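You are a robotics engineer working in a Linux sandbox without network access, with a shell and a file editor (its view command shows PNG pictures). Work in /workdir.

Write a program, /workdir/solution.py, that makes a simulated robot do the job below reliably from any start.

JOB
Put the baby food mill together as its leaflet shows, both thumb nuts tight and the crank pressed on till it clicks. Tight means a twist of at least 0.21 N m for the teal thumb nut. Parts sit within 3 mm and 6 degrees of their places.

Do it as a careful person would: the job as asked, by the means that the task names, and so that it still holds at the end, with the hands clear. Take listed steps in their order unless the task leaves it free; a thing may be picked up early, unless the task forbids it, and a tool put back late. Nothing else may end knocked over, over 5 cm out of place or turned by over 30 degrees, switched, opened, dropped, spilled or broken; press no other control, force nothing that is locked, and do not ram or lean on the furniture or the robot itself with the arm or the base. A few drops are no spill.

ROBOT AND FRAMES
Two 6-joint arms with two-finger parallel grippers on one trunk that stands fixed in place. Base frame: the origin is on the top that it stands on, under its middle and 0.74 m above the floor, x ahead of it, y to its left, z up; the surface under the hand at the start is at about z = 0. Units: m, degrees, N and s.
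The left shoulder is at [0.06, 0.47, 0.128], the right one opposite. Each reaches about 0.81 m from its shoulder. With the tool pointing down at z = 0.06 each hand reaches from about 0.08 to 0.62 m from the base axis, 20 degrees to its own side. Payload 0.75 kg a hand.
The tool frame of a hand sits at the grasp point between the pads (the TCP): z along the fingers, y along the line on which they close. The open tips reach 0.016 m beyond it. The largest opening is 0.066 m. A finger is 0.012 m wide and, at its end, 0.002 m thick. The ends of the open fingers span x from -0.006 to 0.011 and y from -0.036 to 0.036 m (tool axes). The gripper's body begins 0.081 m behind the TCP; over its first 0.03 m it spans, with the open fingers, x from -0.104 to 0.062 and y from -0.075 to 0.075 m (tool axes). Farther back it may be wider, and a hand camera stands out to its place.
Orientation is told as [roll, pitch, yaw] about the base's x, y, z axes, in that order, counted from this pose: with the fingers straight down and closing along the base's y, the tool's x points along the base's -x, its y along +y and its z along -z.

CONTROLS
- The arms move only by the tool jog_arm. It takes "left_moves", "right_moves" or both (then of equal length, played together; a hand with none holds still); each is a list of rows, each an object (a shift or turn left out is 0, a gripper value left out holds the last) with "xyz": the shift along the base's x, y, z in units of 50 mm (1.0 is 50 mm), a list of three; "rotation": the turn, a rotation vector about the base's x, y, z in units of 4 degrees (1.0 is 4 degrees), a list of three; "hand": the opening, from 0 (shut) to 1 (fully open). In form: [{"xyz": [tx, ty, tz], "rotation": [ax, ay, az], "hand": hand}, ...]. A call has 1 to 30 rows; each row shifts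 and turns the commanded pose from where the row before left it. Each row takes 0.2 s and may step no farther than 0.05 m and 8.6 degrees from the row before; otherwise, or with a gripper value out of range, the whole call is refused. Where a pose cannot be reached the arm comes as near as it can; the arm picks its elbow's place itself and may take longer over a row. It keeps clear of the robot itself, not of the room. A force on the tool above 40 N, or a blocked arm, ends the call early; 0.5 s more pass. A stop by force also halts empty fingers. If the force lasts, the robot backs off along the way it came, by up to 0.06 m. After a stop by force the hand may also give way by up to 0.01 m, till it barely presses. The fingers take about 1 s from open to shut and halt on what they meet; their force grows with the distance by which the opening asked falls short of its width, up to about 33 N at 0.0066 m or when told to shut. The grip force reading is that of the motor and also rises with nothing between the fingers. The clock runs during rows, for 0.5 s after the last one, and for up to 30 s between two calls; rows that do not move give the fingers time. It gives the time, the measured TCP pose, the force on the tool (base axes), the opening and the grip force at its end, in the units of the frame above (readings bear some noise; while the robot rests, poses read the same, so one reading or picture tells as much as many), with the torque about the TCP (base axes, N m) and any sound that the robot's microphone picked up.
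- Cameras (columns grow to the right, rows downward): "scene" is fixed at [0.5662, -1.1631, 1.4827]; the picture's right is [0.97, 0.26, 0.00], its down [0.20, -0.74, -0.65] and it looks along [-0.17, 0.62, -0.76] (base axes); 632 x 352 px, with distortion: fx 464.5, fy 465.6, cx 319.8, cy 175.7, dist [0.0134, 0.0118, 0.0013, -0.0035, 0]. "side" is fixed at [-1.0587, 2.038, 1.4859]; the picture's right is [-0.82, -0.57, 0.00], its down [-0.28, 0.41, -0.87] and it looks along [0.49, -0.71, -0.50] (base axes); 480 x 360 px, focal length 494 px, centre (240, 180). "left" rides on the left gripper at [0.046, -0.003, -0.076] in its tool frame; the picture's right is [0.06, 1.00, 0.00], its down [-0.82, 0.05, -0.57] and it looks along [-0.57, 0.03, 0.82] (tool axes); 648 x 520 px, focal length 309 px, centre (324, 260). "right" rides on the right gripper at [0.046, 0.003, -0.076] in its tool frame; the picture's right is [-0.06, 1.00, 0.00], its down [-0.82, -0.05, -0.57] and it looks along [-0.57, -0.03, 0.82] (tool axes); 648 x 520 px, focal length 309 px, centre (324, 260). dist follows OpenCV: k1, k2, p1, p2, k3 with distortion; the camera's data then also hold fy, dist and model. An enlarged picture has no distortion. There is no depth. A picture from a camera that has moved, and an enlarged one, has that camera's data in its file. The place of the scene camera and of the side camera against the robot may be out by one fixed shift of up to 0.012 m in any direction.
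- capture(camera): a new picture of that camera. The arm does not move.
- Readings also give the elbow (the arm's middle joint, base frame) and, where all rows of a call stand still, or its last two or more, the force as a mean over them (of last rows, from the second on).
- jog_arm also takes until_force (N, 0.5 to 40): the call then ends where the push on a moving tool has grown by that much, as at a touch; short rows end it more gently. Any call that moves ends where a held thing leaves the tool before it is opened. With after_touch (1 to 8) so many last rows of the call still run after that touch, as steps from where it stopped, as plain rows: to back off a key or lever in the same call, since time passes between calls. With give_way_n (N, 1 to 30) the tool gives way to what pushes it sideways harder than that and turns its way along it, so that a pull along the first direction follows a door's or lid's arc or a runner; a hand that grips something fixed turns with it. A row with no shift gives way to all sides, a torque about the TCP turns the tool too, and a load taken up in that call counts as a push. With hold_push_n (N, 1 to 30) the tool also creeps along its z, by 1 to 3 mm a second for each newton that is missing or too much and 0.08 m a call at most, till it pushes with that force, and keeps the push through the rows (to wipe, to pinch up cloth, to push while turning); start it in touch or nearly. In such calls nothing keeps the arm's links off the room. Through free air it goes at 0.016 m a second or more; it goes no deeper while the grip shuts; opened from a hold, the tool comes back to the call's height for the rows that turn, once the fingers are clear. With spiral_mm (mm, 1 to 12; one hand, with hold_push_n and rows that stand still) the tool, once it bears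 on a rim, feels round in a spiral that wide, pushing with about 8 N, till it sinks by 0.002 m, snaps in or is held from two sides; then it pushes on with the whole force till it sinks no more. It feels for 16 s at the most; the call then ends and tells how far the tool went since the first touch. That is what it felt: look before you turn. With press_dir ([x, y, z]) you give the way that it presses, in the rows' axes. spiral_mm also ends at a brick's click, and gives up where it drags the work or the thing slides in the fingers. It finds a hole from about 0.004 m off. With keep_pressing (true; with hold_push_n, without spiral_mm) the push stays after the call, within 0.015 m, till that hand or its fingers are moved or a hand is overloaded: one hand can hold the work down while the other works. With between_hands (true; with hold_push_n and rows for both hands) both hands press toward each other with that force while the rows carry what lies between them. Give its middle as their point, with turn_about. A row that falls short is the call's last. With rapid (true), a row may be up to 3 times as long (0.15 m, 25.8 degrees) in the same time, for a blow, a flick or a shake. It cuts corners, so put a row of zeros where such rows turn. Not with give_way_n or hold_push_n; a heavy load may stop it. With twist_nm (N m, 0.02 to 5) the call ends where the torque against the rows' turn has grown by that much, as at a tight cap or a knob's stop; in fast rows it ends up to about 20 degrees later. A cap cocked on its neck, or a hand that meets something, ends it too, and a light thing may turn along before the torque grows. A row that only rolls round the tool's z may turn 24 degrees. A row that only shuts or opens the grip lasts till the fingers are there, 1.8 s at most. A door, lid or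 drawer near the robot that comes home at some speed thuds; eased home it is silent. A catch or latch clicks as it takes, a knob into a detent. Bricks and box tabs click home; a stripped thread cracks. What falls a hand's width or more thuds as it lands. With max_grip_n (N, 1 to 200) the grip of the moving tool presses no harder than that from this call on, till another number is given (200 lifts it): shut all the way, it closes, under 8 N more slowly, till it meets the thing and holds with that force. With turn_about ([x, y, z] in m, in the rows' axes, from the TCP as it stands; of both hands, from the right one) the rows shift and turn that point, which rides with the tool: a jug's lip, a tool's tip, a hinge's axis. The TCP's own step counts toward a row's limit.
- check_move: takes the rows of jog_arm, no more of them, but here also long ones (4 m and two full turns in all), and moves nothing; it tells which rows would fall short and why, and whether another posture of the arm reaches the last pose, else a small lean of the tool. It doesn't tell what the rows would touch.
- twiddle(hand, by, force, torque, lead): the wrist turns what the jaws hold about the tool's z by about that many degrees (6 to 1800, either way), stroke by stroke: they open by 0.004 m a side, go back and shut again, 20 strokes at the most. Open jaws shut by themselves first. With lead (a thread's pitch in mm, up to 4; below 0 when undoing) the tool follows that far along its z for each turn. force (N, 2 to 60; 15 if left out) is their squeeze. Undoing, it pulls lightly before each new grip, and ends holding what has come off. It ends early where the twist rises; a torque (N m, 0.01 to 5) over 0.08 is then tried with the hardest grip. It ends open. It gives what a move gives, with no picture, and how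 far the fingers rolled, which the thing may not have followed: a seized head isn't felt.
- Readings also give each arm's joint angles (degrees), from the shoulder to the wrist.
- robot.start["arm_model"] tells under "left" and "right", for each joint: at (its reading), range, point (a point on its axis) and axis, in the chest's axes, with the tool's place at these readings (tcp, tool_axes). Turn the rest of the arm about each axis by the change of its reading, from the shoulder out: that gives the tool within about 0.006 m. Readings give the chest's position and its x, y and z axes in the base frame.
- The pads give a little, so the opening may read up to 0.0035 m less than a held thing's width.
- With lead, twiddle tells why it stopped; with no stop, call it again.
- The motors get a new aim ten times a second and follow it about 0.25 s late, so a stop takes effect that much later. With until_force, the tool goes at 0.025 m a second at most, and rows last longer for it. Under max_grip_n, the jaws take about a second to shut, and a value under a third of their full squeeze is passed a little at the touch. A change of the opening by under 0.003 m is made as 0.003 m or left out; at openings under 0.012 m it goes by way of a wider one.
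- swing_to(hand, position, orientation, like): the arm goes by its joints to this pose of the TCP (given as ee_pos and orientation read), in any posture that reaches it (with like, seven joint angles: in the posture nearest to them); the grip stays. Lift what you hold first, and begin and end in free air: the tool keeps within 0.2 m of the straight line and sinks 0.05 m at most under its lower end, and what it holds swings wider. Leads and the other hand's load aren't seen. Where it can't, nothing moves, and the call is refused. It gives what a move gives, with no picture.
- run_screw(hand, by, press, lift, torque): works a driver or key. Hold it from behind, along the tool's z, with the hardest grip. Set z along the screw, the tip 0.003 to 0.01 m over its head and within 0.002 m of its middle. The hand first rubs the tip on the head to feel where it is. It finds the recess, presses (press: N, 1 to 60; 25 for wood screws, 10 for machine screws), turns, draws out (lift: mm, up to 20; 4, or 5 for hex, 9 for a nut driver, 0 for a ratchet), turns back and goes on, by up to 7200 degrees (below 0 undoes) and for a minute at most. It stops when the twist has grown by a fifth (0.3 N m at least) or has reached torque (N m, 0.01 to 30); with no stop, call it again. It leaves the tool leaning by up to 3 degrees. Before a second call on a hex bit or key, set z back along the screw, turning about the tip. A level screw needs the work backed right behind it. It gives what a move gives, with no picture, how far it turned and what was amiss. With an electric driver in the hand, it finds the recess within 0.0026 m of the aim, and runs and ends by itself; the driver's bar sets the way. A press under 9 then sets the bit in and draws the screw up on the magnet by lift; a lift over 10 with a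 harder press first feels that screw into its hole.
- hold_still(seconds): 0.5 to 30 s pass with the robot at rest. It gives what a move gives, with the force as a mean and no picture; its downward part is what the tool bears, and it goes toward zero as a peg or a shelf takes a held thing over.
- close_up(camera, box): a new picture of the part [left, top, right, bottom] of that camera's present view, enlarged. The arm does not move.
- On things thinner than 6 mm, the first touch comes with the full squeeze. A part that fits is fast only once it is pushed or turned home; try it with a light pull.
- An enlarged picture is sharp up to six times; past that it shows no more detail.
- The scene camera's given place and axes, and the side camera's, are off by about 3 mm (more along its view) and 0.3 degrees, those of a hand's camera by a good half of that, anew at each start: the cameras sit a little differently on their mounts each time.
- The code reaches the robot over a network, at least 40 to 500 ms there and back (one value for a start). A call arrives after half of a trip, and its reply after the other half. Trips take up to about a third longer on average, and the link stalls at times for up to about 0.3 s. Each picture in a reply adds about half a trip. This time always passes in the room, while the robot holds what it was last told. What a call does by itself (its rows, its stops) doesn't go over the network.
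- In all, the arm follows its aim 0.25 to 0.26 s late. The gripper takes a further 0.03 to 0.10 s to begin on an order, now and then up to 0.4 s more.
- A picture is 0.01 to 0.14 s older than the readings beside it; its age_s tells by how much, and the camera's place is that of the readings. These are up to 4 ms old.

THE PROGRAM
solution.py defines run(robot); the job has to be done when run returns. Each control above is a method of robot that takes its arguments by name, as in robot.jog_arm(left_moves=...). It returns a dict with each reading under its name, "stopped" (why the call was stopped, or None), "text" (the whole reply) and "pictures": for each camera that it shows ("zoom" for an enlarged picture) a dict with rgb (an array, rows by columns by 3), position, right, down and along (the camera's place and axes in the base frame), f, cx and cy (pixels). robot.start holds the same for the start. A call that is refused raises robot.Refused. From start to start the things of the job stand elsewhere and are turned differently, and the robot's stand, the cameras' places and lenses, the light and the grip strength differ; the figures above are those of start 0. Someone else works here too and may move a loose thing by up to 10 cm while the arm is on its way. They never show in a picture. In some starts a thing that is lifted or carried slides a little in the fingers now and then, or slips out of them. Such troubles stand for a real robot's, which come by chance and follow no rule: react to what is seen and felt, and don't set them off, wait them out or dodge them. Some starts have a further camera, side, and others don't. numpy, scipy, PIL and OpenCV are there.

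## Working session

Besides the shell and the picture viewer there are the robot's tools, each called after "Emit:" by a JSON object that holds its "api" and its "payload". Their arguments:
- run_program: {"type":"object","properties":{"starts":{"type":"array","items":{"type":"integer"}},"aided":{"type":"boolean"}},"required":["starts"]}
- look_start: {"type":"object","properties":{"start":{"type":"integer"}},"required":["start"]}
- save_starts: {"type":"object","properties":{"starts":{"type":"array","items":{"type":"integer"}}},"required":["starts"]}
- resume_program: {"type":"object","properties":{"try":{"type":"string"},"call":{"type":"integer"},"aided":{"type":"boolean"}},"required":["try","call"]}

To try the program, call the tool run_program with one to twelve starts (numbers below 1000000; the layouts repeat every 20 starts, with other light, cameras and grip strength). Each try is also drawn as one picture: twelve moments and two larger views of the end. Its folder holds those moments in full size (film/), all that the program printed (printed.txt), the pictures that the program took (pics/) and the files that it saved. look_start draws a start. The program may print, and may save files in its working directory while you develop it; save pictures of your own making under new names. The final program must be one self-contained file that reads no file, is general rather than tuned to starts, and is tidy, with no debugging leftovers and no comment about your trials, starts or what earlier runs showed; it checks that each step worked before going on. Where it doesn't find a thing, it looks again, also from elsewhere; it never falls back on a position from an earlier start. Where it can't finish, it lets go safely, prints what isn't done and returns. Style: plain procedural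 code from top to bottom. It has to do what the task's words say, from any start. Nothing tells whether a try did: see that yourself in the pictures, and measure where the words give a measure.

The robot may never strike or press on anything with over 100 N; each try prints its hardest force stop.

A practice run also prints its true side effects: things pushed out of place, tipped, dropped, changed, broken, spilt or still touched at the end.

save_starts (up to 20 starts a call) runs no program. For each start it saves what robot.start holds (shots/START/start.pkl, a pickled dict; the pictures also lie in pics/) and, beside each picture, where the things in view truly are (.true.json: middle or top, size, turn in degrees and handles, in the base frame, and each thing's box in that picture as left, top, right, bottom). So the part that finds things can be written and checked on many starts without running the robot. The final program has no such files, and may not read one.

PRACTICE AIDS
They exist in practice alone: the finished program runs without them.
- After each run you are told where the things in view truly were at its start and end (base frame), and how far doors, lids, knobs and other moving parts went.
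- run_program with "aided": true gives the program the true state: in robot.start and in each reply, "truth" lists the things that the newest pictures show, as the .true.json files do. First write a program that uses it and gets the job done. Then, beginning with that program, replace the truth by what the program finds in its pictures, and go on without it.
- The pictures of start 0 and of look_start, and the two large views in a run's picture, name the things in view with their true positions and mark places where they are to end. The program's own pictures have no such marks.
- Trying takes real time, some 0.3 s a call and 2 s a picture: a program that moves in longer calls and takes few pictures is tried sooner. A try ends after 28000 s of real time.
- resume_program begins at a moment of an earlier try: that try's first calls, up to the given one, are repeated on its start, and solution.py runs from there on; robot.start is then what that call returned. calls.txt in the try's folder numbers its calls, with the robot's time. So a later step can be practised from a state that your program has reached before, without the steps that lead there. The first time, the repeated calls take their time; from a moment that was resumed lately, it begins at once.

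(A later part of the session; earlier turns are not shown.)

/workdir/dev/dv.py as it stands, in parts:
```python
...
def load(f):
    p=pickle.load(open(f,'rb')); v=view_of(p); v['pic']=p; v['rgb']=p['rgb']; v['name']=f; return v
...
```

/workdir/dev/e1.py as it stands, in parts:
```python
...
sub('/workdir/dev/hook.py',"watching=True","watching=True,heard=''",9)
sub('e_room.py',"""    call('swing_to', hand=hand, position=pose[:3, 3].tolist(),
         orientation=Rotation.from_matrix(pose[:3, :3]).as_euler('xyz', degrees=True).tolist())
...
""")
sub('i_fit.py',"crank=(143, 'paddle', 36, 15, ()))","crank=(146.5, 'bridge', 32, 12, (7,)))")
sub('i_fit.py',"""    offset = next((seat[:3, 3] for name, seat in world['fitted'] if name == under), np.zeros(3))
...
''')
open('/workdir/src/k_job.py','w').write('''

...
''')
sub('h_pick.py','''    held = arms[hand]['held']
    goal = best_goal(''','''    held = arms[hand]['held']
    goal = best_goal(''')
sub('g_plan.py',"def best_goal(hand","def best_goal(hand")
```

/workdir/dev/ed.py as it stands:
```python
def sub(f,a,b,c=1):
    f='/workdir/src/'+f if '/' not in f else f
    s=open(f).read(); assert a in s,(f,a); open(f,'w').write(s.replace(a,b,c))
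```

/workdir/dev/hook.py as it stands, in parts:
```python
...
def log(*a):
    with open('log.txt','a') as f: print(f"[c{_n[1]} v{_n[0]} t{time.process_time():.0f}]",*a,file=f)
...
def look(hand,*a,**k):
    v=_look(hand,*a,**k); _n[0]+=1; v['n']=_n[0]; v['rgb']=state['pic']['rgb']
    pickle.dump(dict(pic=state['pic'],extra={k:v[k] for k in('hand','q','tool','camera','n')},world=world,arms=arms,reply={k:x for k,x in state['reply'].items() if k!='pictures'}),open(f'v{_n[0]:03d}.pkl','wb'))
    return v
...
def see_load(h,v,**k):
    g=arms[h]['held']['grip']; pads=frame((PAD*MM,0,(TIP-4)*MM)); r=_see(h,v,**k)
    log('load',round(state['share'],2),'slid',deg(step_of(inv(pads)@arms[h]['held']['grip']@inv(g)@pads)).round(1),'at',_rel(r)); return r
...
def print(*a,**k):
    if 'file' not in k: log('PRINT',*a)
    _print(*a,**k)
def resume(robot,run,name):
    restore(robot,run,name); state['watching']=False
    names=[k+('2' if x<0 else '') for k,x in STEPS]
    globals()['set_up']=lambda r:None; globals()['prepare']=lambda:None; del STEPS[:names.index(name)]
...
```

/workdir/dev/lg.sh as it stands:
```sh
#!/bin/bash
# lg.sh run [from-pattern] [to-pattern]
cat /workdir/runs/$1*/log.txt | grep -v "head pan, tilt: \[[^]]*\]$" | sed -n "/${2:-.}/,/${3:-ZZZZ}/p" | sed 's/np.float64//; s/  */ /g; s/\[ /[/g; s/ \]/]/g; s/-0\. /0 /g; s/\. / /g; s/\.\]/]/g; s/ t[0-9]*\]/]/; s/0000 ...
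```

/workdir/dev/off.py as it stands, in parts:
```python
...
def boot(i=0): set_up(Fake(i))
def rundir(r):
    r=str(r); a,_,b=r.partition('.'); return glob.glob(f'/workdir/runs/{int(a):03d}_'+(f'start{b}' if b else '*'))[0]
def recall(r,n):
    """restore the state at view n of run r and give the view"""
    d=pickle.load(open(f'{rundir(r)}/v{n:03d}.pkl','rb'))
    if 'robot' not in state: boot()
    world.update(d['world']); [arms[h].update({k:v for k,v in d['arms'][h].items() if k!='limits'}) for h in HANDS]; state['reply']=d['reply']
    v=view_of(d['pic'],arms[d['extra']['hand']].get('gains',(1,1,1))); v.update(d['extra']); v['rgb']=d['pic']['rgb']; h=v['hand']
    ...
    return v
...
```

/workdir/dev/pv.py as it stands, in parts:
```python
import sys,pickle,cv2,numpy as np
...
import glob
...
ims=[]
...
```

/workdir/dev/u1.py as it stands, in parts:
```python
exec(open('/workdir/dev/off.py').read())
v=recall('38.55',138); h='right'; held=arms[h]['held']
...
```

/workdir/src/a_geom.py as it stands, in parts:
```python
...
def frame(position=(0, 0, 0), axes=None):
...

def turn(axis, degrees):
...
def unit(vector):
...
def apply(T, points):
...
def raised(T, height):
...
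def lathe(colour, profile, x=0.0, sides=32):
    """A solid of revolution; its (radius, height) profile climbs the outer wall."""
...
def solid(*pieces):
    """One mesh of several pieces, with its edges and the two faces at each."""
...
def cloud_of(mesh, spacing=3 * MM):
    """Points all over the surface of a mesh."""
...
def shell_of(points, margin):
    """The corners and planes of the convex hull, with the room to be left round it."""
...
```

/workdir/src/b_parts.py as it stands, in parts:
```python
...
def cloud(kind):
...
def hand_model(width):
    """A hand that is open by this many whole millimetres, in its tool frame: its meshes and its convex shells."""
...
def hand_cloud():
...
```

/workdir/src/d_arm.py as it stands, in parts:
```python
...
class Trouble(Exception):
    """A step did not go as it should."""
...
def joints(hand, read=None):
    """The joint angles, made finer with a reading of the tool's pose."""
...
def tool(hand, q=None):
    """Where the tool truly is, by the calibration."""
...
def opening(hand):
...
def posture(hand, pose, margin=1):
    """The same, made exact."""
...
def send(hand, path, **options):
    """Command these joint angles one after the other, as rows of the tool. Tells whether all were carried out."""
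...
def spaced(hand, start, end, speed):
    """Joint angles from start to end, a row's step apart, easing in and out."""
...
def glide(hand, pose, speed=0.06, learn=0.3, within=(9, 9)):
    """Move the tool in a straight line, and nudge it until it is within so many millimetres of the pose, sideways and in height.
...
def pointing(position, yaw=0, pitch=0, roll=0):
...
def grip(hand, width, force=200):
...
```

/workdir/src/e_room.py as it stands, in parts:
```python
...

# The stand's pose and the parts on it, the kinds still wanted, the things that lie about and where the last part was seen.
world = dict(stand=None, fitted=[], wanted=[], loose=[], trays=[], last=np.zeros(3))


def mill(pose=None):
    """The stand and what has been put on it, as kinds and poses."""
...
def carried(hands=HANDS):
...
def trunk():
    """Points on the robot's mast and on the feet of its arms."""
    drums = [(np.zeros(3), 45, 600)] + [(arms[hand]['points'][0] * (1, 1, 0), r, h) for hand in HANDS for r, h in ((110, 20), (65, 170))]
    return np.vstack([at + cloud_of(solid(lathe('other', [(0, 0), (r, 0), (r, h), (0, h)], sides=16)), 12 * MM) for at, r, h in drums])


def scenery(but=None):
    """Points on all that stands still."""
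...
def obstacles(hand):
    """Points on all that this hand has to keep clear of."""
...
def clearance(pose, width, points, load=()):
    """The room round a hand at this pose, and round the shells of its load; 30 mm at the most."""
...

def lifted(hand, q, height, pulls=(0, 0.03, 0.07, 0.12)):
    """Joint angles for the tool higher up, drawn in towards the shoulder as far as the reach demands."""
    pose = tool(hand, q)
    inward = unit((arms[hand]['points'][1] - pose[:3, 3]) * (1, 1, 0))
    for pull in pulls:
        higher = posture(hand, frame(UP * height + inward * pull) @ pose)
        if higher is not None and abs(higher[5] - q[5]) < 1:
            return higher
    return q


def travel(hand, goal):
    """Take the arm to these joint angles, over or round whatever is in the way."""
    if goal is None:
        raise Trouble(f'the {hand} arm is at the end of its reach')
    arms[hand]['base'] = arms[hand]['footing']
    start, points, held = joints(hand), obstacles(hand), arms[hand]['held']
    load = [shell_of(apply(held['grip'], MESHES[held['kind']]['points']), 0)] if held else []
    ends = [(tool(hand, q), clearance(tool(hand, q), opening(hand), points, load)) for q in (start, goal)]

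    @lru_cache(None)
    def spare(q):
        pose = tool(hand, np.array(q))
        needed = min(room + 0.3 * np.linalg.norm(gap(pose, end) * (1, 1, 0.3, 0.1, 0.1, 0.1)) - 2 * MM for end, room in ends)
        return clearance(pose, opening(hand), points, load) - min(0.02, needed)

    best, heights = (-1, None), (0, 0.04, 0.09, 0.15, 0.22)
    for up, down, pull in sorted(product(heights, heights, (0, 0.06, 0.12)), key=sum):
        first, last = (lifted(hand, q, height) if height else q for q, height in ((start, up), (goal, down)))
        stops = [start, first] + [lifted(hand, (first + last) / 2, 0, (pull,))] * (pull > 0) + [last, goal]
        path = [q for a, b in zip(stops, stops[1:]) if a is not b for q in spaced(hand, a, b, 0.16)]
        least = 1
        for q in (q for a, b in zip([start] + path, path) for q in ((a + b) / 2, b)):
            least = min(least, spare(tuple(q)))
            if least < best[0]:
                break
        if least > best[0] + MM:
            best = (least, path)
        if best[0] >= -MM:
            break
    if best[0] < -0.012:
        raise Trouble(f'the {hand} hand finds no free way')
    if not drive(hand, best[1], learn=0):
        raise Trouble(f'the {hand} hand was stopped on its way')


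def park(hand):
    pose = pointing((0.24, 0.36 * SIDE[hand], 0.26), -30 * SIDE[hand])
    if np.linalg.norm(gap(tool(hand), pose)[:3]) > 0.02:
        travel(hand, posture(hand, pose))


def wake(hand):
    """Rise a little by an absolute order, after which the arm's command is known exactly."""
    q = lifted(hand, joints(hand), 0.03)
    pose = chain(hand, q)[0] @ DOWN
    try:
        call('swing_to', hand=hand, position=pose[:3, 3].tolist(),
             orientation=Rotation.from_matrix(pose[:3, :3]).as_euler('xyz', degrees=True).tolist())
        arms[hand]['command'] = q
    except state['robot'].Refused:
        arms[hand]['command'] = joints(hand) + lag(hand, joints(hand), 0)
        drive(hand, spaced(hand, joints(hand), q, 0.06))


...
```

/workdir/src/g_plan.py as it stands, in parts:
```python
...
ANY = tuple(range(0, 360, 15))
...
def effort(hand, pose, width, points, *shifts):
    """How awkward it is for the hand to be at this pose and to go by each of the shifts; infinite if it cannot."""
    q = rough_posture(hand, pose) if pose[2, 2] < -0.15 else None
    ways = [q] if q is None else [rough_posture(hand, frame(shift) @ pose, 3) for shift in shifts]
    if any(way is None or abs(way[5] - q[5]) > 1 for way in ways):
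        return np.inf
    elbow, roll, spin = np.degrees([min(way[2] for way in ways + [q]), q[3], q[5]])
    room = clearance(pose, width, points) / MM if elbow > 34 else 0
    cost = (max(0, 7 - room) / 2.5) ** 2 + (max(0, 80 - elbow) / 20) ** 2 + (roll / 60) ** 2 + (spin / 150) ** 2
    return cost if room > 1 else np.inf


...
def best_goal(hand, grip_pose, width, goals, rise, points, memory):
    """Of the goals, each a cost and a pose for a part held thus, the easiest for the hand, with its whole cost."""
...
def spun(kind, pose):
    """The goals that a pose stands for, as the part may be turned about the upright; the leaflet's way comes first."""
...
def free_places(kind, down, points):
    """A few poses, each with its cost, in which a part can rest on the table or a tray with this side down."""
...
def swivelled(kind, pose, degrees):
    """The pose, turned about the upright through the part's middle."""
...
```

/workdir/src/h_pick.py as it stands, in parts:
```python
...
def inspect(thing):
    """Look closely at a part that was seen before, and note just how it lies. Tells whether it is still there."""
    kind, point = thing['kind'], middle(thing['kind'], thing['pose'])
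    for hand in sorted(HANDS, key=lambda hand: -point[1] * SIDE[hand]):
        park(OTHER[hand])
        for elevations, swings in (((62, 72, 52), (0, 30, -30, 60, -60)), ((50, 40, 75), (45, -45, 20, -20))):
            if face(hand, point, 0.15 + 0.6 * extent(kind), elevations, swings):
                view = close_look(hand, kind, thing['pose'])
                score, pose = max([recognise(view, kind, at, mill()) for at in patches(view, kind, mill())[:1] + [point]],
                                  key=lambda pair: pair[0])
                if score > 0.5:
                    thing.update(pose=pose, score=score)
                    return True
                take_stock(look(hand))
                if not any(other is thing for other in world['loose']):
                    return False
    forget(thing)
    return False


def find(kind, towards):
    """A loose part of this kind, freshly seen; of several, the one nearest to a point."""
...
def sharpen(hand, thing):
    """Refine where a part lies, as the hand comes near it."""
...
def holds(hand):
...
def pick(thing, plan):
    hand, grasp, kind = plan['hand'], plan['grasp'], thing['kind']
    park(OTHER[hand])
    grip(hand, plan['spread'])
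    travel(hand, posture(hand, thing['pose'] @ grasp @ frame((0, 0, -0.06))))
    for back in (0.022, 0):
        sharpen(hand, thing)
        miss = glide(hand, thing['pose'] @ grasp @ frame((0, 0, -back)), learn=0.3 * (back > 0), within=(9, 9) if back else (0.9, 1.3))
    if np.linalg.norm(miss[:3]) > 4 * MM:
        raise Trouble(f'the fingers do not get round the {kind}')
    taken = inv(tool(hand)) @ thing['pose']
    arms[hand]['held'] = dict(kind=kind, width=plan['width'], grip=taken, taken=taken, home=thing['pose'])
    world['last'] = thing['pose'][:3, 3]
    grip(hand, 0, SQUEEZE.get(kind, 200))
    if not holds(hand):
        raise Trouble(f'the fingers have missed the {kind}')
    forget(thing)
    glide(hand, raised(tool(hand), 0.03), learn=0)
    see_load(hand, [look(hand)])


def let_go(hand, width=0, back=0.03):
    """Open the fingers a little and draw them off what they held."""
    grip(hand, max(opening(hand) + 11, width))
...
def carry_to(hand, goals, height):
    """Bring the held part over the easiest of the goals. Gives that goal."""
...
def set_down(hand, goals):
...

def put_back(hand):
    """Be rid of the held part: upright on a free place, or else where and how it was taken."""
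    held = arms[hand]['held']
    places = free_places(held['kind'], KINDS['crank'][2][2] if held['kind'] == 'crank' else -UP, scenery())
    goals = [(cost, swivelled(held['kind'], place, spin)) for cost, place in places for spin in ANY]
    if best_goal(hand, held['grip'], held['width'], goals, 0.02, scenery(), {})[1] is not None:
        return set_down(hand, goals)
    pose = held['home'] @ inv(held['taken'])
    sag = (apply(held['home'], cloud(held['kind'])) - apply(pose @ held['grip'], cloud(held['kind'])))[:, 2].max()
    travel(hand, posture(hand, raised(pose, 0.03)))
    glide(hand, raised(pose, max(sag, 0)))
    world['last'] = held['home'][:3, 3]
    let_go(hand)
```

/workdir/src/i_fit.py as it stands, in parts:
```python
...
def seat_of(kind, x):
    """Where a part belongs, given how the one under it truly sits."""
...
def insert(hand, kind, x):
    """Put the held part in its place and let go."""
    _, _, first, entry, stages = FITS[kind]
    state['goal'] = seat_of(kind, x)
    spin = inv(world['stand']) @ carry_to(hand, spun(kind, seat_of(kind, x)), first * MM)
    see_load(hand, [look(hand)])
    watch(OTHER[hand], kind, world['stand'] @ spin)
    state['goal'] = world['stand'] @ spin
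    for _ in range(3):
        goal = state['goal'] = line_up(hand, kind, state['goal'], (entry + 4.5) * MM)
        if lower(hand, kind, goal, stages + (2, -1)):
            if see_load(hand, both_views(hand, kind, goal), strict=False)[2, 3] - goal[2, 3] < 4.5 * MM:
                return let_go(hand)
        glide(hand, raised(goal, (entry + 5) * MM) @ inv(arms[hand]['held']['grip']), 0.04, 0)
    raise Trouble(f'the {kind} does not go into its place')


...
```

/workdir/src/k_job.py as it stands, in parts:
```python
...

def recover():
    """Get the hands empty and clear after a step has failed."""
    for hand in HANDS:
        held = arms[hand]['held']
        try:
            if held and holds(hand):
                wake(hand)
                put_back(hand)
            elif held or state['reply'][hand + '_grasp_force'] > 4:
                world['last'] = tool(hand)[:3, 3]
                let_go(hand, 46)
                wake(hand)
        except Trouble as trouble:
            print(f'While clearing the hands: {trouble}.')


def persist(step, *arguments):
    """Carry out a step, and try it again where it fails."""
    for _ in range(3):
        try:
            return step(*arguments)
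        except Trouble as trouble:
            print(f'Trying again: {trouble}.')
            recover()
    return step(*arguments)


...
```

Emit:
{"api": "run_program", "payload": {"starts": [48]}}

```text
start 48: the program ran to its end; ended at 144 s after 500 calls; force stops 0; side effects: none; picture: runs/040_start48/film.png
truly, at the start (base frame, m): food mill stand middle [0.295, 0.07, 0.077], turned -90.0 degrees; green catch cup middle [0.27, 0.27, 0.028], turned -90.0 degrees; orange mill hopper middle [0.385, 0.325, 0.033], turned -90.0 degrees; sieve disc middle [0.388, -0.128, 0.013], turned -171.0 degrees; yellow mill paddle middle [0.435, -0.216, 0.042], turned 125.0 degrees; green spacer sleeve middle [0.391, -0.328, 0.012], turned -159.0 degrees; cream mill bridge middle [0.26, -0.185, 0.01], turned -90.0 degrees; teal thumb nut middle [0.237, -0.331, 0.008], turned -180.0 degrees; teal thumb nut middle [0.128, -0.195, 0.008], turned 37.0 degrees; red mill crank middle [0.221, 0.449, 0.015], turned -42.0 degrees; paddle tray middle [0.335, -0.185, 0.01], turned -90.0 degrees; hopper tray middle [0.335, 0.325, 0.01], turned -90.0 degrees; food mill leaflet middle [0.59, 0.242, 0.133], turned -94.0 degrees
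truly, at the end (base frame, m): food mill stand middle [0.295, 0.07, 0.077], turned -90.0 degrees; green catch cup middle [0.27, 0.27, 0.028], turned -90.0 degrees; orange mill hopper middle [0.385, 0.325, 0.033], turned -90.0 degrees; sieve disc middle [0.388, -0.128, 0.013], turned -171.0 degrees; yellow mill paddle middle [0.435, -0.216, 0.042], turned 125.0 degrees; green spacer sleeve middle [0.391, -0.328, 0.012], turned -159.0 degrees; cream mill bridge middle [0.26, -0.185, 0.01], turned -90.0 degrees; teal thumb nut middle [0.237, -0.331, 0.008], turned -180.0 degrees; teal thumb nut middle [0.128, -0.195, 0.008], turned 37.0 degrees; red mill crank middle [0.221, 0.449, 0.015], turned -42.0 degrees; paddle tray middle [0.335, -0.185, 0.01], turned -90.0 degrees; hopper tray middle [0.335, 0.325, 0.01], turned -90.0 degrees; food mill leaflet middle [0.59, 0.242, 0.133], turned -94.0 degrees
```

```bash
cd /workdir && cat > dev/u2.py <<'E'
exec(open('/workdir/dev/off.py').read())
boot(48); import re,collections
out=pickle.load(open(rundir('40.48')+'/probe.pkl','rb'))
print(collections.Counter(re.sub(r'[-\d.]+','#',o[5])[:140] for o in out).most_common(6))
bad=[o for o in out if re.search(r'row 9[^;]*(body|itself|meet)',o[5])]
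print(len(bad)); print(bad[0][5])
for h,T,q,c,d,t in sorted(bad,key=lambda o:-o[3])[:25]:
    P=apply(T,hand_cloud()); a=arms[h]['points'][0]; r=np.hypot(*(P-a)[:,:2].T); k=r.argmin(); m=np.hypot(*P[:,:2].T)
    print(h[0],(T[:3,3]*1000).round(),round(c*1000),round(d*1000),'own',round(r[k]*1000),round(P[k,2]*1000),(hand_cloud()[k]*1000).round(),'mast',round(m.min()*1000),round(P[m.argmin(),2]*1000),np.degrees(q[1:3]).round(),re.search(r'row 9[^;]*;[^.]*\.\d*',t).group(0)[-50:])
E
python dev/u2.py
```

```text
[('every row is in reach', 432), ("right hand would fall short: row # (row #: the arm would meet the robot's body; short by # m and # degrees; no clear posture reaches the las", 34), ("left hand would fall short: row # (row #: the arm would meet the robot's body; short by # m and # degrees; no clear posture reaches the last", 26), ("left hand would fall short: row # (row #: the arm would meet the robot's body; short by # m and # degrees; another posture of the arm reache", 3), ("left hand would fall short: row #, # (row #: the arm would meet the robot's body; short by # m and # degrees; no clear posture reaches the l", 2), ("right hand would fall short: row # (row #: the arm would meet the robot's body; short by # m and # degrees; another posture of the arm reach", 2)]
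65
right hand would fall short: row 9 (row 9: the arm would meet the robot's body; short by 0.018 m and 0.0 degrees; no clear posture reaches the last pose from here; it does with the tool turned by [-14.0, -2.0, 6.0] degrees about the base axes)
r [ 228. -543.   41.] 25 31 own 111 76 [ 25. -75. -81.] mast 560 21 [ -0. 149.] the arm would meet the robot's body; short by 0.02
l [ 39. 310.  41.] 24 21 own 106 64 [ 27. -60. -46.] mast 240 110 [  0. 147.] he arm would meet the robot's body; short by 0.021
l [216. 397.  38.] 24 30 own 99 124 [ 25. -75. -81.] mast 336 177 [-19. 149.] he arm would meet the robot's body; short by 0.003
r [ 211. -459.   49.] 23 17 own 99 81 [ 27. -60. -46.] mast 487 52 [ -3. 147.] he arm would meet the robot's body; short by 0.028
l [208. 426.  46.] 22 20 own 104 100 [ 27.  60. -46.] mast 451 35 [-10. 145.] he arm would meet the robot's body; short by 0.006
r [ 105. -311.   37.] 19 19 own 99 107 [ 25. -75. -81.] mast 275 131 [-12. 150.] he arm would meet the robot's body; short by 0.009
r [ 150. -345.   39.] 19 13 own 97 82 [ 27.  60. -46.] mast 201 189 [ -2. 147.] he arm would meet the robot's body; short by 0.022
l [170. 337.  40.] 17 33 own 96 121 [ 25.  75. -81.] mast 311 123 [-22. 151.] he arm would meet the robot's body; short by 0.005
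r [ 117. -364.   50.] 17 18 own 83 55 [ 8. 33. 16.] mast 167 144 [  8. 140.] he arm would meet the robot's body; short by 0.035
r [ 214. -545.   24.] 17 25 own 109 111 [ 25.  75. -81.] mast 508 102 [-14. 149.] he arm would meet the robot's body; short by 0.006
l [218. 411.  26.] 16 23 own 109 105 [-25.  75. -81.] mast 361 235 [-14. 150.] he arm would meet the robot's body; short by 0.018
l [ 52. 323.  46.] 15 31 own 91 96 [ 27. -60. -46.] mast 236 128 [-10. 148.] the arm would meet the robot's body; short by 0.03
r [ 138. -334.   23.] 15 11 own 94 109 [ 25.  75. -81.] mast 223 144 [-15. 151.] he arm would meet the robot's body; short by 0.009
r [ 200. -419.   39.] 15 27 own 113 44 [  8. -33.  16.] mast 432 29 [ 13. 133.] he arm would meet the robot's body; short by 0.031
r [ 157. -352.   28.] 14 25 own 92 155 [-104.   23.  -94.] mast 327 123 [ -9. 147.] he arm would meet the robot's body; short by 0.018
r [  47. -321.   29.] 13 21 own 96 117 [-25.  75. -81.] mast 232 129 [-16. 151.] he arm would meet the robot's body; short by 0.015
l [174. 528.  43.] 13 14 own 116 40 [  8. -33.  16.] mast 521 40 [  3. 138.] he arm would meet the robot's body; short by 0.018
l [110. 332.  36.] 12 18 own 92 85 [-25. -60. -46.] mast 298 120 [ -7. 149.] the arm would meet the robot's body; short by 0.03
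l [205. 485.  26.] 11 12 own 118 12 [ 8. 33. 16.] mast 495 27 [  7. 139.] he arm would meet the robot's body; short by 0.014
l [ 49. 350.  44.] 11 14 own 78 102 [ 27.  60. -46.] mast 253 110 [ -8. 148.] he arm would meet the robot's body; short by 0.049
l [170. 370.  36.] 11 16 own 110 39 [12. 44. -4.] mast 370 37 [  4. 142.] he arm would meet the robot's body; short by 0.043
l [156. 357.  32.] 11 18 own 109 40 [ 12. -44.  -4.] mast 199 165 [  5. 142.] he arm would meet the robot's body; short by 0.049
r [ 113. -362.   48.] 10 20 own 85 94 [-20.  57. -33.] mast 292 146 [-14. 148.] he arm would meet the robot's body; short by 0.044
r [ 141. -533.   45.] 10 19 own 82 36 [ 8. 33. 16.] mast 505 98 [ -8. 147.] he arm would meet the robot's body; short by 0.049
r [ 212. -381.   24.] 10 22 own 99 101 [-25. -75. -87.] mast 278 194 [ -6. 151.] he arm would meet the robot's body; short by 0.018
```

```bash
cd /workdir && cat >> dev/u2.py <<'E'
print('----')
flag=np.array([bool(re.search(r'row 9[^;]*(body|itself|meet)',o[5])) for o in out])
def drum(at,prof): return at+cloud_of(solid(lathe('other',prof,sides=24)),12*MM)
def cl(T,pts):
    least=0.03
    for corners,planes,m in hand_model(40)['shells']:
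        least=min(least,(planes[:,:3]@apply(inv(T),pts).T+planes[:,3:]).max(0).min()-m)
    return least
mast=drum(np.zeros(3),[(0,0),(45,0),(45,600),(0,600)])
own=np.array([cl(o[1],mast)>0.025 for o in out])
for r,h in ((110,170),(120,130),(125,100),(130,80),(130,110),(135,90)):
    D={hh:drum(arms[hh]['points'][0]*(1,1,0),[(0,0),(r,0),(r,h),(0,h)]) for hh in HANDS}
    c=np.array([cl(o[1],D[o[0]]) for o in out])*1000
    print(r,h,'missed',np.sort(c[flag&own])[::-1][:6].round(),'false',np.sum(c[~flag&own]<1),np.sum(~flag&own))
c=np.array([cl(o[1],mast) for o in out])*1000; print(np.sort(c[flag&~own]).round(),np.sort(c[~flag&~own])[:10].round())
E
python dev/u2.py | sed -n '/----/,$p'
```

```text
----
110 170 missed [10. 10. 10.  7.  6.  6.] false 38 347
120 130 missed [ 4.  3.  2.  0. -0. -1.] false 62 347
125 100 missed [ 2.  1.  1.  0. -0. -1.] false 33 347
130 80 missed [ 0. -1. -2. -2. -2. -3.] false 34 347
130 110 missed [-2. -3. -3. -3. -3. -3.] false 60 347
135 90 missed [-1. -3. -3. -3. -4. -5.] false 56 347
[-1. -1. -1.  1.  6.  9.] [-1. -1. -1. -1.  0.  1.  1.  1.  1.  1.]
```

```bash
cd /workdir && cat > dev/u3.py <<'E'
import sys; sys.path.insert(0,'/workdir/dev')
from ed import sub
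sub('e_room.py','''    """Points on the robot's mast and on the feet of its arms."""
    drums = [(np.zeros(3), 45, 600)] + [(arms[hand]['points'][0] * (1, 1, 0), r, h) for hand in HANDS for r, h in ((110, 20), (65, 170))]''',
'''    """Points on the robot's mast and on the feet of its arms, with the room that it keeps round them."""
    drums = [(np.zeros(3), 53, 600)] + [(arms[hand]['points'][0] * (1, 1, 0), r, h) for hand in HANDS for r, h in ((127, 90), (70, 170))]''')
sub('e_room.py','''def lifted(hand, q, height, pulls=(0, 0.03, 0.07, 0.12)):
    """Joint angles for the tool higher up, drawn in towards the shoulder as far as the reach demands."""
    pose = tool(hand, q)
    inward = unit((arms[hand]['points'][1] - pose[:3, 3]) * (1, 1, 0))
    for pull in pulls:
        higher = posture(hand, frame(UP * height + inward * pull) @ pose)
        if higher is not None and abs(higher[5] - q[5]) < 1:
            return higher
    return q
''','''def shifted(hand, q, shift):
    """Joint angles for the tool so shifted, and drawn in towards the shoulder as far as the reach demands."""
    pose = tool(hand, q)
    inward = unit((arms[hand]['points'][1] - pose[:3, 3]) * (1, 1, 0))
    for pull in (0, 0.03, 0.07, 0.12) if np.any(shift) else ():
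        there = posture(hand, frame(shift + inward * pull) @ pose)
        if there is not None and abs(there[5] - q[5]) < 1:
            return there
    return q


def routes(hand, start, goal):
    """Ways from one posture to another, each as its stops: up, round a bend and down again; the short ones come first."""
    heights = (0, 0.04, 0.09, 0.15, 0.22)
    bends = [np.zeros(3)] + [turn('z', bearing)[:3, 0] * size for size in (0.07, 0.14) for bearing in (0, 180, -90 * SIDE[hand], 90 * SIDE[hand])]
    firsts, lasts = ({height: shifted(hand, q, height * UP) for height in heights} for q in (start, goal))
    for up, down, bend in sorted(product(heights, heights, bends), key=lambda way: way[0] + way[1] + 1.5 * np.linalg.norm(way[2])):
        between = [shifted(hand, (firsts[up] + lasts[down]) / 2, bend)] if bend.any() else []
        yield [start, firsts[up], *between, lasts[down], goal]
''')
sub('e_room.py','''    best, heights = (-1, None), (0, 0.04, 0.09, 0.15, 0.22)
    for up, down, pull in sorted(product(heights, heights, (0, 0.06, 0.12)), key=sum):
        first, last = (lifted(hand, q, height) if height else q for q, height in ((start, up), (goal, down)))
        stops = [start, first] + [lifted(hand, (first + last) / 2, 0, (pull,))] * (pull > 0) + [last, goal]
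''','''    best = (-1, None)
    for stops in routes(hand, start, goal):
''')
sub('e_room.py',"q = lifted(hand, joints(hand), 0.03)","q = shifted(hand, joints(hand), 0.03 * UP)")
E
python dev/u3.py; grep -n lifted src/*; bash dev/lg.sh 038_start57 "MARK paddle" | head -32;  bash dev/lg.sh 038_start44 "MARK cup" | head -32
```

```text
[c147 v64] MARK paddle
[c150 v65] inspect paddle True 0.73 [494 -351 5] up [0.14 -0.98 -0.12]
[c150 v65] plan_for paddle direct ('right', 12.2, 'w', 8, 28, 'tilt', 55, [-0.2, 1.2, 44.1])
[c151 v65] grip r 28 -> 28.1 0.2
[c153 v66] sharpen 0.74 [493 -350.1 5.1] [0.15 -0.98 -0.11]
[c154 v66] glide r [0.1 0.7 0.5 -0.2 -0.1 0] F [-1 1 -0]
[c155 v67] sharpen 0.73 [493 -350 5.2] [0.15 -0.98 -0.1]
[c156 v67] glide r [0 -0.4 -0.1 -0.3 0.1 -0.2] F [0 0 -1]
[c157 v67] grip r 0 -> 6.4 32.6
[c158 v67] glide r [0.9 -0.2 1.7 0 -0.4 0.1] F [0 -1 -1]
[c159 v68] load 0.88 slid [-0.2 1.2 -0.4 1.8 0.7 0.7] at [388.6 180.9 38.4 -92.8 41.2 -50.8]
[c159 v68] !! travel the right hand finds no free way
[c159 v68] PRINT Trying again: the right hand finds no free way.
[c160 v68] !! travel the right hand finds no free way
[c160 v68] PRINT While clearing the hands: the right hand finds no free way.
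[c199 v86] !! find the paddle is nowhere to be seen
[c199 v86] PRINT Trying again: the paddle is nowhere to be seen.
[c200 v86] !! travel the right hand finds no free way
[c200 v86] PRINT While clearing the hands: the right hand finds no free way.
[c240 v104] !! find the paddle is nowhere to be seen
[c240 v104] PRINT Trying again: the paddle is nowhere to be seen.
[c244 v105] load 0.93 slid [0.6 0.1 0.5 1.7 -0.8 1.3] at [237 -193.8 19.3 0.7 -1.3 -152.1]
[c245 v105] glide r [0.1 -0.4 -0.8 -0.2 0.2 0.1] F [0 -1 -1]
[c246 v105] glide r [0 -0.4 -0.1 0.1 0.2 0.2] F [0 0 -1]
[c247 v105] grip r 17 -> 16.5 0.0
[c248 v105] glide r [0.2 0.8 0.4 0.2 -0.2 -0.1] F [-1 -2 -0]
[c251 v106] inspect paddle True 0.91 [101 -163 35] up [0 0.01 1]
[c251 v106] plan_for paddle direct ('right', 1.9, 'w', 8, 28, 'tilt', 25, [-2.2, 1.3, 39.6])
[c252 v106] grip r 28 -> 27.5 0.0
[c254 v107] sharpen 0.85 [101 -162.7 35.3] [-0.01 0.01 1]
[c255 v107] glide r [0.7 -0.3 -0.9 0 -0.1 -0.1] F [0 -1 -0]
[c256 v108] sharpen 0.91 [100.8 -162.3 34.6] [-0.01 0.01 1]
[c46 v20] MARK cup
[c49 v21] inspect cup True 0.98 [290 475 23] up [0.01 0 1]
[c49 v21] plan_for cup direct ('left', 0.4, 'w', 54, 66, 'tilt', 0, [0.0, 0.0, 28.0])
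[c50 v21] grip l 66 -> 65.9 0.0
[c52 v22] sharpen 1.0 [289.8 475.3 23.1] [0.01 0 1]
[c53 v22] glide l [1.4 -0.3 -0.5 -0.1 -0.2 -0.2] F [2 -1 1]
[c54 v23] sharpen 1.0 [289.8 475.7 22.8] [0.01 0 1]
[c56 v23] glide l [0.4 -0.4 -0.5 0 0.3 0.1] F [0 0 1]
[c57 v23] grip l 0 -> 52.9 14.2
[c58 v23] glide l [2 -0.2 1.5 0 -0.1 -0] F [0 0 -2]
[c59 v24] load 1.0 slid [1 0.5 -0.4 0.1 0.3 0] at [-410.4 -17.2 27.6 0.2 -0.3 92.8]
[c60 v24] jog_arm heard: thud stopped in row 26 (left hand): the held thing left the tool; the commanded pose is now the measured one
[c60 v24] !! travel the left hand was stopped on its way
[c60 v24] PRINT Trying again: the left hand was stopped on its way.
[c61 v24] grip l 46 -> 46.199999999999996 0.1
[c62 v24] glide l [-0.1 -0.9 2.5 -0.2 0 -0.1] F [2 -4 1]
[c66 v26] sight_at_mill cup 1 0.0 share 0.0 [-0.4 -0.1 18.1 0.1 0 -0.1] True
[c69 v27] register l 0.92 [0 -0.1 -0.9 0 0 -0]
[c70 v28] sight_at_mill cup 1 0.01 share 0.01 [-0.1 -0.4 17.2 0.2 0 -0.1] True
[c70 v28] PRINT The cup does not sit in its place.
[c82 v33] inspect cup True 0.85 [65 48 25] up [-1 0.02 -0.01]
[c82 v33] plan_for cup direct None
[c84 v34] inspect cup True 0.86 [65 49 25] up [-1 0.09 0.01]
[c84 v34] plan_for cup direct ('left', 9.4, 'w', 54, 66, 'tilt', 45, [2.5, -0.2, 31.5])
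[c85 v34] grip l 66 -> 65.9 0.0
[c87 v35] sharpen 0.98 [65.8 48.6 23.2] [-1 0.09 0.01]
[c88 v35] glide l [0.5 0.5 0.8 -0.2 0.2 0.1] F [0 0 -1]
[c89 v36] sharpen 0.97 [65.9 49.1 23.7] [-1 0.09 0.01]
[c93 v36] glide l [-0.5 -1.5 0.2 -0.5 1.7 2.2] F [1 25 12]
[c94 v36] grip l 0 -> 53.3 14.7
[c95 v36] glide l [-0.8 0.8 1.1 -0.1 -0.2 0.1] F [0 -2 -1]
[c96 v37] load 0.9 slid [-0.5 -0.4 -1.5 0.2 -3.6 -0.5] at [43.8 -222.9 49.1 106.9 20.4 -112.5]
```

```bash
cd /workdir && sed -i 's/(np.zeros(3), 53, 600)/(np.zeros(3), 50, 600)/' src/e_room.py && cat > dev/u1.py <<'E'
exec(open('/workdir/dev/off.py').read())
def drive(h,path,learn=0): print('path',[(tool(h,q)[:3,3]*1000).round().astype(int).tolist() for q in path[::3]]); return True
v=recall('38.55',138); h='right'; held=arms[h]['held']
t=time.time()
try: carry_to(h,[(0,frame((0.115,0.06,0))@turn('z',-15))],0.02)
except Trouble as e: print(e)
print(time.time()-t)
v=recall('38.57',68); held=arms[h]['held']; t=time.time()
try: carry_to(h,spun('paddle',seat_of('paddle',0)),0.055)
except Trouble as e: print(e)
print(time.time()-t)
g=best_goal(h,held['grip'],held['width'],spun('paddle',seat_of('paddle',0)),0.055,scenery(),{})[1]
q=posture(h,raised(g,0.055)@inv(held['grip'])); print(np.degrees(joints(h)).round(),np.degrees(q).round())
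pts=obstacles(h)
for s in np.linspace(0,1,11):
    qq=joints(h)+(q-joints(h))*s; print(tool(h,qq)[:3,3].round(3),[round(clearance(tool(h,shifted(h,qq,z*UP)),7,pts)*1000) for z in (0,.04,.09,.15,.22)])
E
timeout 300 python dev/u1.py
```

```text
path [[62, -225, 59], [62, -217, 124], [62, -225, 193], [75, -203, 209], [126, -136, 219], [195, -83, 212], [218, -60, 203], [178, 2, 174], [123, 54, 137], [115, 62, 72]]
6.112908601760864
the right hand finds no free way
5.021677017211914
[-1. 40. 75. 35. 89. 48.] [ 83.  34.  62. -54.  73.  84.]
[ 0.5  -0.37  0.04] [30, 30, 30, 30, 30]
[ 0.49 -0.33  0.04] [26, 30, 30, 30, 30]
[ 0.48 -0.29  0.03] [-8, -8, -8, -8, 3]
[ 0.47 -0.26  0.03] [-32, -32, -32, -32, -18]
[ 0.47 -0.22  0.04] [-27, -27, -27, -27, -2]
[ 0.46 -0.17  0.06] [-39, -39, -39, -39, -15]
[ 0.44 -0.13  0.07] [-4, -4, -4, -4, 18]
[ 0.41 -0.08  0.1 ] [24, 30, 30, 30, 30]
[ 0.38 -0.03  0.12] [-8, 24, 30, 30, 30]
[0.34 0.02 0.16] [12, 30, 30, 30, 30]
[0.28 0.07 0.19] [19, 22, 21, 8, -6]
```

```bash
cd /workdir && python - <<'E'
import re
s=open('src/e_room.py').read()
a=s.index('def routes('); b=s.index('def park(')
s=s[:a]+'''def travel(hand, goal):
    """Take the arm to these joint angles, over or round whatever is in the way."""
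    if goal is None:
        raise Trouble(f'the {hand} arm is at the end of its reach')
    arms[hand]['base'] = arms[hand]['footing']
    start, points, held = joints(hand), obstacles(hand), arms[hand]['held']
    load = [shell_of(apply(held['grip'], MESHES[held['kind']]['points']), 0)] if held else []
    ends = [(tool(hand, q), clearance(tool(hand, q), opening(hand), points, load)) for q in (start, goal)]

    def spare(a, b, least=-1):
        """How much more room there is than needed on the way from a to b; the search stops below the least."""
        path, room = spaced(hand, a, b, 0.08, 3.5), 0
        for q in (q for stride in (8, 4, 2, 1) for q in path[stride - 1::2 * stride if stride < 8 else 8]):
            pose = tool(hand, q)
            needed = min(had + 0.3 * np.linalg.norm(gap(pose, end) * (1, 1, 0.3, 0.1, 0.1, 0.1)) - 2 * MM for end, had in ends)
            room = min(room, clearance(pose, opening(hand), points, load) - min(0.02, needed))
            if room < least:
                break
        return room

    @lru_cache(None)
    def leg(end, number):
        q = shifted(hand, (start, goal)[end], SWERVES[number])
        return q, spare((start, goal)[end], q, -0.012) if number else 0

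    best = (-0.013, None)
    for pair in sorted(product(range(len(SWERVES)), repeat=2), key=lambda pair: np.abs(SWERVES[list(pair)] * (1.5, 1.5, 1)).sum()):
        (first, out), (last, back) = leg(0, pair[0]), leg(1, pair[1])
        if min(out, back) > best[0] + MM:
            room = min(out, back, spare(first, last, best[0] + MM))
            best = (room, [start, first, last, goal]) if room > best[0] + MM else best
        if best[0] >= -MM:
            break
    if best[1] is None:
        raise Trouble(f'the {hand} hand finds no free way')
    if not drive(hand, [q for a, b in zip(best[1], best[1][1:]) if a is not b for q in spaced(hand, a, b, 0.16)], learn=0):
        raise Trouble(f'the {hand} hand was stopped on its way')


'''+s[b:]
s=s.replace('''world = dict(stand=None, fitted=[], wanted=[], loose=[], trays=[], last=np.zeros(3))
''','''world = dict(stand=None, fitted=[], wanted=[], loose=[], trays=[], last=np.zeros(3))
SWERVES = np.array([(x, y, z) for z in (0, 0.04, 0.09, 0.15, 0.22)
                    for x, y in ((0, 0), (-0.07, 0), (0.07, 0), (-0.14, 0), (0.14, 0), (0, 0.1), (0, -0.1))])
''')
s=s.replace('''        path, room = spaced(hand, a, b, 0.08, 3.5), 0
        for q in (q for stride in (8, 4, 2, 1) for q in path[stride - 1::2 * stride if stride < 8 else 8]):
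''','''        path, room = spaced(hand, a, b, 0.16), 0
        for q in path[3::4] + path[1::4] + path[::2] + [(p + q) / 2 for p, q in zip([a] + path, path)]:
''')
open('src/e_room.py','w').write(s)
E
sed -i '/^g=best_goal/,$d' dev/u1.py; timeout 300 python dev/u1.py
```

```text
path [[68, -224, 58], [122, -208, 112], [182, -218, 178], [203, -218, 204], [210, -139, 217], [199, -55, 212], [170, 19, 188], [126, 75, 148], [109, 90, 124], [114, 73, 65]]
2.671347141265869
path [[499, -365, 52], [469, -365, 127], [422, -365, 201], [369, -365, 256], [365, -355, 257], [377, -320, 252], [389, -278, 259], [395, -225, 280], [387, -164, 313], [359, -101, 358], [314, -48, 406], [306, -23, 387], [300, 25, 309], [288, 60, 224]]
2.624830484390259
```

```bash
cd /workdir && cat > dev/u3.py <<'E'
import sys; sys.path.insert(0,'/workdir/dev')
from ed import sub
sub('e_room.py','''# The stand's pose and the parts on it, the kinds still wanted, the things that lie about and where the last part was seen.
world = dict(stand=None, fitted=[], wanted=[], loose=[], trays=[], last=np.zeros(3))''',
'''# The stand's pose and the parts on it, the kinds still wanted, the things that lie about, where the last part was seen
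# and the poses of a hand that have come to nothing.
world = dict(stand=None, fitted=[], wanted=[], loose=[], trays=[], last=np.zeros(3), failed=[])''')
sub('g_plan.py','''    return cost if room > 1 else np.inf
''','''    cost += 3 * sum(np.linalg.norm(pose[:3, 3] - other[:3, 3]) < 0.015 and np.linalg.norm(gap(pose, other)[3:]) < 0.35 for other in world['failed'])
    return cost if room > 1 else np.inf
''')
sub('h_pick.py','''    park(OTHER[hand])
    grip(hand, plan['spread'])
''','''    world['failed'].append(thing['pose'] @ grasp)
    park(OTHER[hand])
    grip(hand, plan['spread'])
''')
sub('h_pick.py','''    see_load(hand, [look(hand)])


def let_go''','''    see_load(hand, [look(hand)])
    world['failed'].pop()


def let_go''')
sub('i_fit.py','''    raise Trouble(f'the {kind} does not go into its place')''','''    world['failed'].append(goal @ inv(arms[hand]['held']['grip']))
    raise Trouble(f'the {kind} does not go into its place')''')
s=open('/workdir/src/h_pick.py').read(); a=s.index('def put_back')
s=s[:a]+'''def put_aside(hand):
    """Set the held part down on a free place."""
    kind = arms[hand]['held']['kind']
    places = free_places(kind, KINDS[kind][2][2] if kind == 'crank' else -UP, scenery())
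    set_down(hand, [(cost, swivelled(kind, place, spin)) for cost, place in places for spin in ANY])


def put_back(hand):
    """Set the held part down where and how it was taken."""
    held = arms[hand]['held']
    pose = held['home'] @ inv(held['taken'])
    sag = (apply(held['home'], cloud(held['kind'])) - apply(pose @ held['grip'], cloud(held['kind'])))[:, 2].max()
    travel(hand, posture(hand, raised(pose, 0.03)))
    glide(hand, raised(pose, max(sag, 0)))
    world['last'] = held['home'][:3, 3]
    let_go(hand)


def put_here(hand):
    """Take the held part straight down until something bears it, and leave it there."""
    kind, pose = carried([hand])[0]
    below = shifted(hand, joints(hand), -UP * apply(pose, cloud(kind))[:, 2].min())
    send(hand, [below + lag(hand, below, 0)], until_force=8)
    world['last'] = tool(hand)[:3, 3]
    let_go(hand)
'''
open('/workdir/src/h_pick.py','w').write(s)
s=open('/workdir/src/k_job.py').read(); a=s.index('def recover'); b=s.index('def persist')
s=s[:a]+'''def recover():
    """Get the hands empty and clear after a step has failed."""
    for hand, way in product(HANDS, (put_aside, put_back, put_here)):
        try:
            if holds(hand):
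                wake(hand)
                way(hand)
            elif arms[hand]['held'] or state['reply'][hand + '_grasp_force'] > 4:
                world['last'] = tool(hand)[:3, 3]
                let_go(hand, 46)
                wake(hand)
        except Trouble as trouble:
            print(f'While clearing the hands: {trouble}.')


'''+s[b:]
open('/workdir/src/k_job.py','w').write(s)
E
python dev/u3.py; cat > solution.py <<'E'
exec(open('/workdir/dev/hook.py').read())
def truth(tag):
    r=state['robot'].capture(camera='right')
    log(tag,[(t['name'].split()[-1],(np.array(t['centre'])*1000).round().tolist(),t['yaw'],t['tilt']) for t in r['truth'] if 'sleeve' in t['name'] or 'paddle tray' in t['name']],state['reply']['right_wrist_force'],state['reply']['right_wrist_torque'],opening('right'))
def run(robot):
    resume(robot,'038_start42','sleeve'); h='right'
    th=find('sleeve',np.zeros(3)); c=th['pose'][:3,3]
    at=pointing(c+UP*(9+16)*MM,-90)@frame((-PAD*MM,0,0))
    grip(h,38); travel(h,posture(h,raised(at,0.05))); sharpen(h,th); glide(h,raised(at,0.02)); sharpen(h,th); c=th['pose'][:3,3]
    at=pointing(c+UP*(9+16)*MM,-90)@frame((-PAD*MM,0,0)); glide(h,at,within=(0.9,1.3)); grip(h,0); truth('gripped'); look(h)
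    at=tool(h)
    for a in (10,20,30,0,-10,-20,-30,0):
        piv=frame(c+np.array([np.sign(a)*0.009,0,0]))
        glide(h,piv@turn('y',a)@inv(piv)@at,learn=0); truth(f'rock {a}'); look(h)
    glide(h,raised(at,0.02),learn=0); truth('lift'); look(h)
E
```

```text
(no output)
```

Emit:
{"api": "resume_program", "payload": {"try": "038_start42", "call": 191, "aided": true}}

```text
start 42: the program ran to its end; ended at 319 s after 39 calls; force stops 0; side effects: mill spacer is still touched; picture: runs/041_start42/film.png
truly, at the start (base frame, m): food mill stand middle [0.245, 0.02, 0.077], turned -90.0 degrees; green catch cup middle [0.22, 0.22, 0.028], turned -90.0 degrees; orange mill hopper middle [0.367, 0.338, 0.033], turned -85.0 degrees; sieve disc middle [0.358, -0.204, 0.013], turned 136.0 degrees; yellow mill paddle middle [0.434, -0.373, 0.038], turned -102.0 degrees; green spacer sleeve middle [0.311, -0.348, 0.017], turned 45.0 degrees; cream mill bridge middle [0.21, -0.235, 0.01], turned -90.0 degrees; teal thumb nut middle [0.073, -0.293, 0.008], turned 34.0 degrees; teal thumb nut middle [0.261, -0.315, 0.012], turned 170.0 degrees; red mill crank middle [0.21, 0.38, 0.017], turned 91.0 degrees; paddle tray middle [0.285, -0.235, 0.01], turned -90.0 degrees; food mill leaflet middle [0.546, 0.174, 0.133], turned -89.0 degrees; hopper tray middle [0.285, 0.275, 0.01], turned -90.0 degrees
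truly, at the end (base frame, m): food mill stand middle [0.245, 0.02, 0.077], turned -90.0 degrees; green catch cup middle [0.245, 0.02, 0.042], turned -93.0 degrees; orange mill hopper middle [0.245, 0.02, 0.101], turned -90.0 degrees; sieve disc middle [0.245, 0.021, 0.088], turned 173.0 degrees; yellow mill paddle middle [0.244, 0.021, 0.121], turned -89.0 degrees; green spacer sleeve middle [0.311, -0.349, 0.032], turned 46.0 degrees; cream mill bridge middle [0.208, -0.238, 0.017], turned -89.0 degrees; teal thumb nut middle [0.073, -0.293, 0.008], turned 34.0 degrees; teal thumb nut middle [0.26, -0.317, 0.025], turned 171.0 degrees; red mill crank middle [0.21, 0.38, 0.017], turned 91.0 degrees; paddle tray middle [0.283, -0.236, 0.017], turned -89.0 degrees; hopper tray middle [0.285, 0.275, 0.01], turned -90.0 degrees; food mill leaflet middle [0.546, 0.174, 0.133], turned -89.0 degrees
```

```bash
cd /workdir && W=220 bash dev/lg.sh 041 | grep -E "rock|lift|gripped|glide"; python dev/pv.py 41.42 5 0.38 4 5 6 7 8 9 10 11 12 13
```

```text
[c198 v2] glide r [0.6 -1.2 -1.5 -0.2 0.2 -0.1] F [-2 -1 1]
[c200 v3] glide r [0.2 -0.3 -0.5 0 0.1 0.1] F [-1 0 -0]
[c201 v3] gripped [('sleeve', [312.0, -348.0, 17.0], 45.0, 0), ('tray', [286.0, -235.0, 10.0], -90.0, 0)] [1.6, 0.7, 1.1] [-0.04, 0.06, 0.02] 17
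[c203 v4] glide r [0.1 -0.4 -1.2 -0.2 0.5 -0.2] F [-1 0 -2]
[c203 v4] rock 10 [('sleeve', [315.0, -348.0, 20.0], 45.0, 3), ('tray', [288.0, -234.0, 13.0], -90.0, 1)] [-0.7, -0.2, -1.7] [-0.03, -0.28, 0.02] 18
[c205 v5] glide r [-0.2 -0.4 -2.1 -0.2 0.7 -0.5] F [-1 0 0]
[c205 v5] rock 20 [('sleeve', [318.0, -348.0, 21.0], 46.0, 6), ('tray', [289.0, -235.0, 14.0], -89.0, 2)] [-1.3, -0.2, 0.3] [-0.01, -0.57, -0.04] 19
[c207 v6] glide r [0.2 -0.9 -1.2 -0.3 0.4 -0.4] F [1 1 -1]
[c207 v6] rock 30 [('sleeve', [320.0, -347.0, 18.0], 46.0, 7), ('tray', [291.0, -234.0, 10.0], -89.0, 0)] [0.9, 1.1, -0.7] [0.0, -0.36, 0.05] 21
[c209 v7] glide r [-2.4 -0.2 -2.9 -0.3 0.6 0.6] F [0 0 6]
[c209 v7] rock 0 [('sleeve', [314.0, -348.0, 18.0], 46.0, 7), ('tray', [287.0, -235.0, 10.0], -90.0, 0)] [0.5, 0.0, 5.8] [0.07, 0.29, -0.03] 18
[c211 v8] glide r [-0.3 0.4 -0.1 -0.3 0 0.8] F [1 0 -1]
[c211 v8] rock -10 [('sleeve', [309.0, -349.0, 18.0], 45.0, 4), ('tray', [283.0, -235.0, 10.0], -90.0, 0)] [1.0, 0.1, -0.7] [0.04, 0.29, -0.03] 20
[c213 v9] glide r [-0.4 0.5 -0.6 -0.4 -0.1 0.9] F [1 2 1]
[c213 v9] rock -20 [('sleeve', [307.0, -349.0, 19.0], 45.0, 0), ('tray', [282.0, -235.0, 11.0], -90.0, 1)] [1.3, 1.5, 0.8] [0.02, 0.55, -0.08] 21
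[c215 v10] glide r [-0.8 -0.2 -0.8 -0.7 0 0.9] F [1 1 2]
[c215 v10] rock -30 [('sleeve', [306.0, -348.0, 18.0], 45.0, 2), ('tray', [280.0, -235.0, 10.0], -90.0, 0)] [1.4, 0.8, 2.3] [0.02, 0.4, -0.14] 22
[c217 v11] glide r [0.4 -1.9 -2.6 -0.3 0.6 -0.3] F [-3 0 6]
[c217 v11] rock 0 [('sleeve', [312.0, -346.0, 18.0], 46.0, 3), ('tray', [285.0, -233.0, 10.0], -89.0, 0)] [-3.0, -0.2, 5.9] [0.06, -0.14, 0.05] 17
[c219 v12] glide r [1.4 0.1 2.8 0.2 -0.1 0.2] F [0 0 -3]
[c219 v12] lift [('sleeve', [311.0, -349.0, 32.0], 46.0, 4), ('tray', [283.0, -236.0, 17.0], -89.0, 4)] [-0.4, 0.1, -3.2] [-0.1, -0.22, -0.02] 17
```

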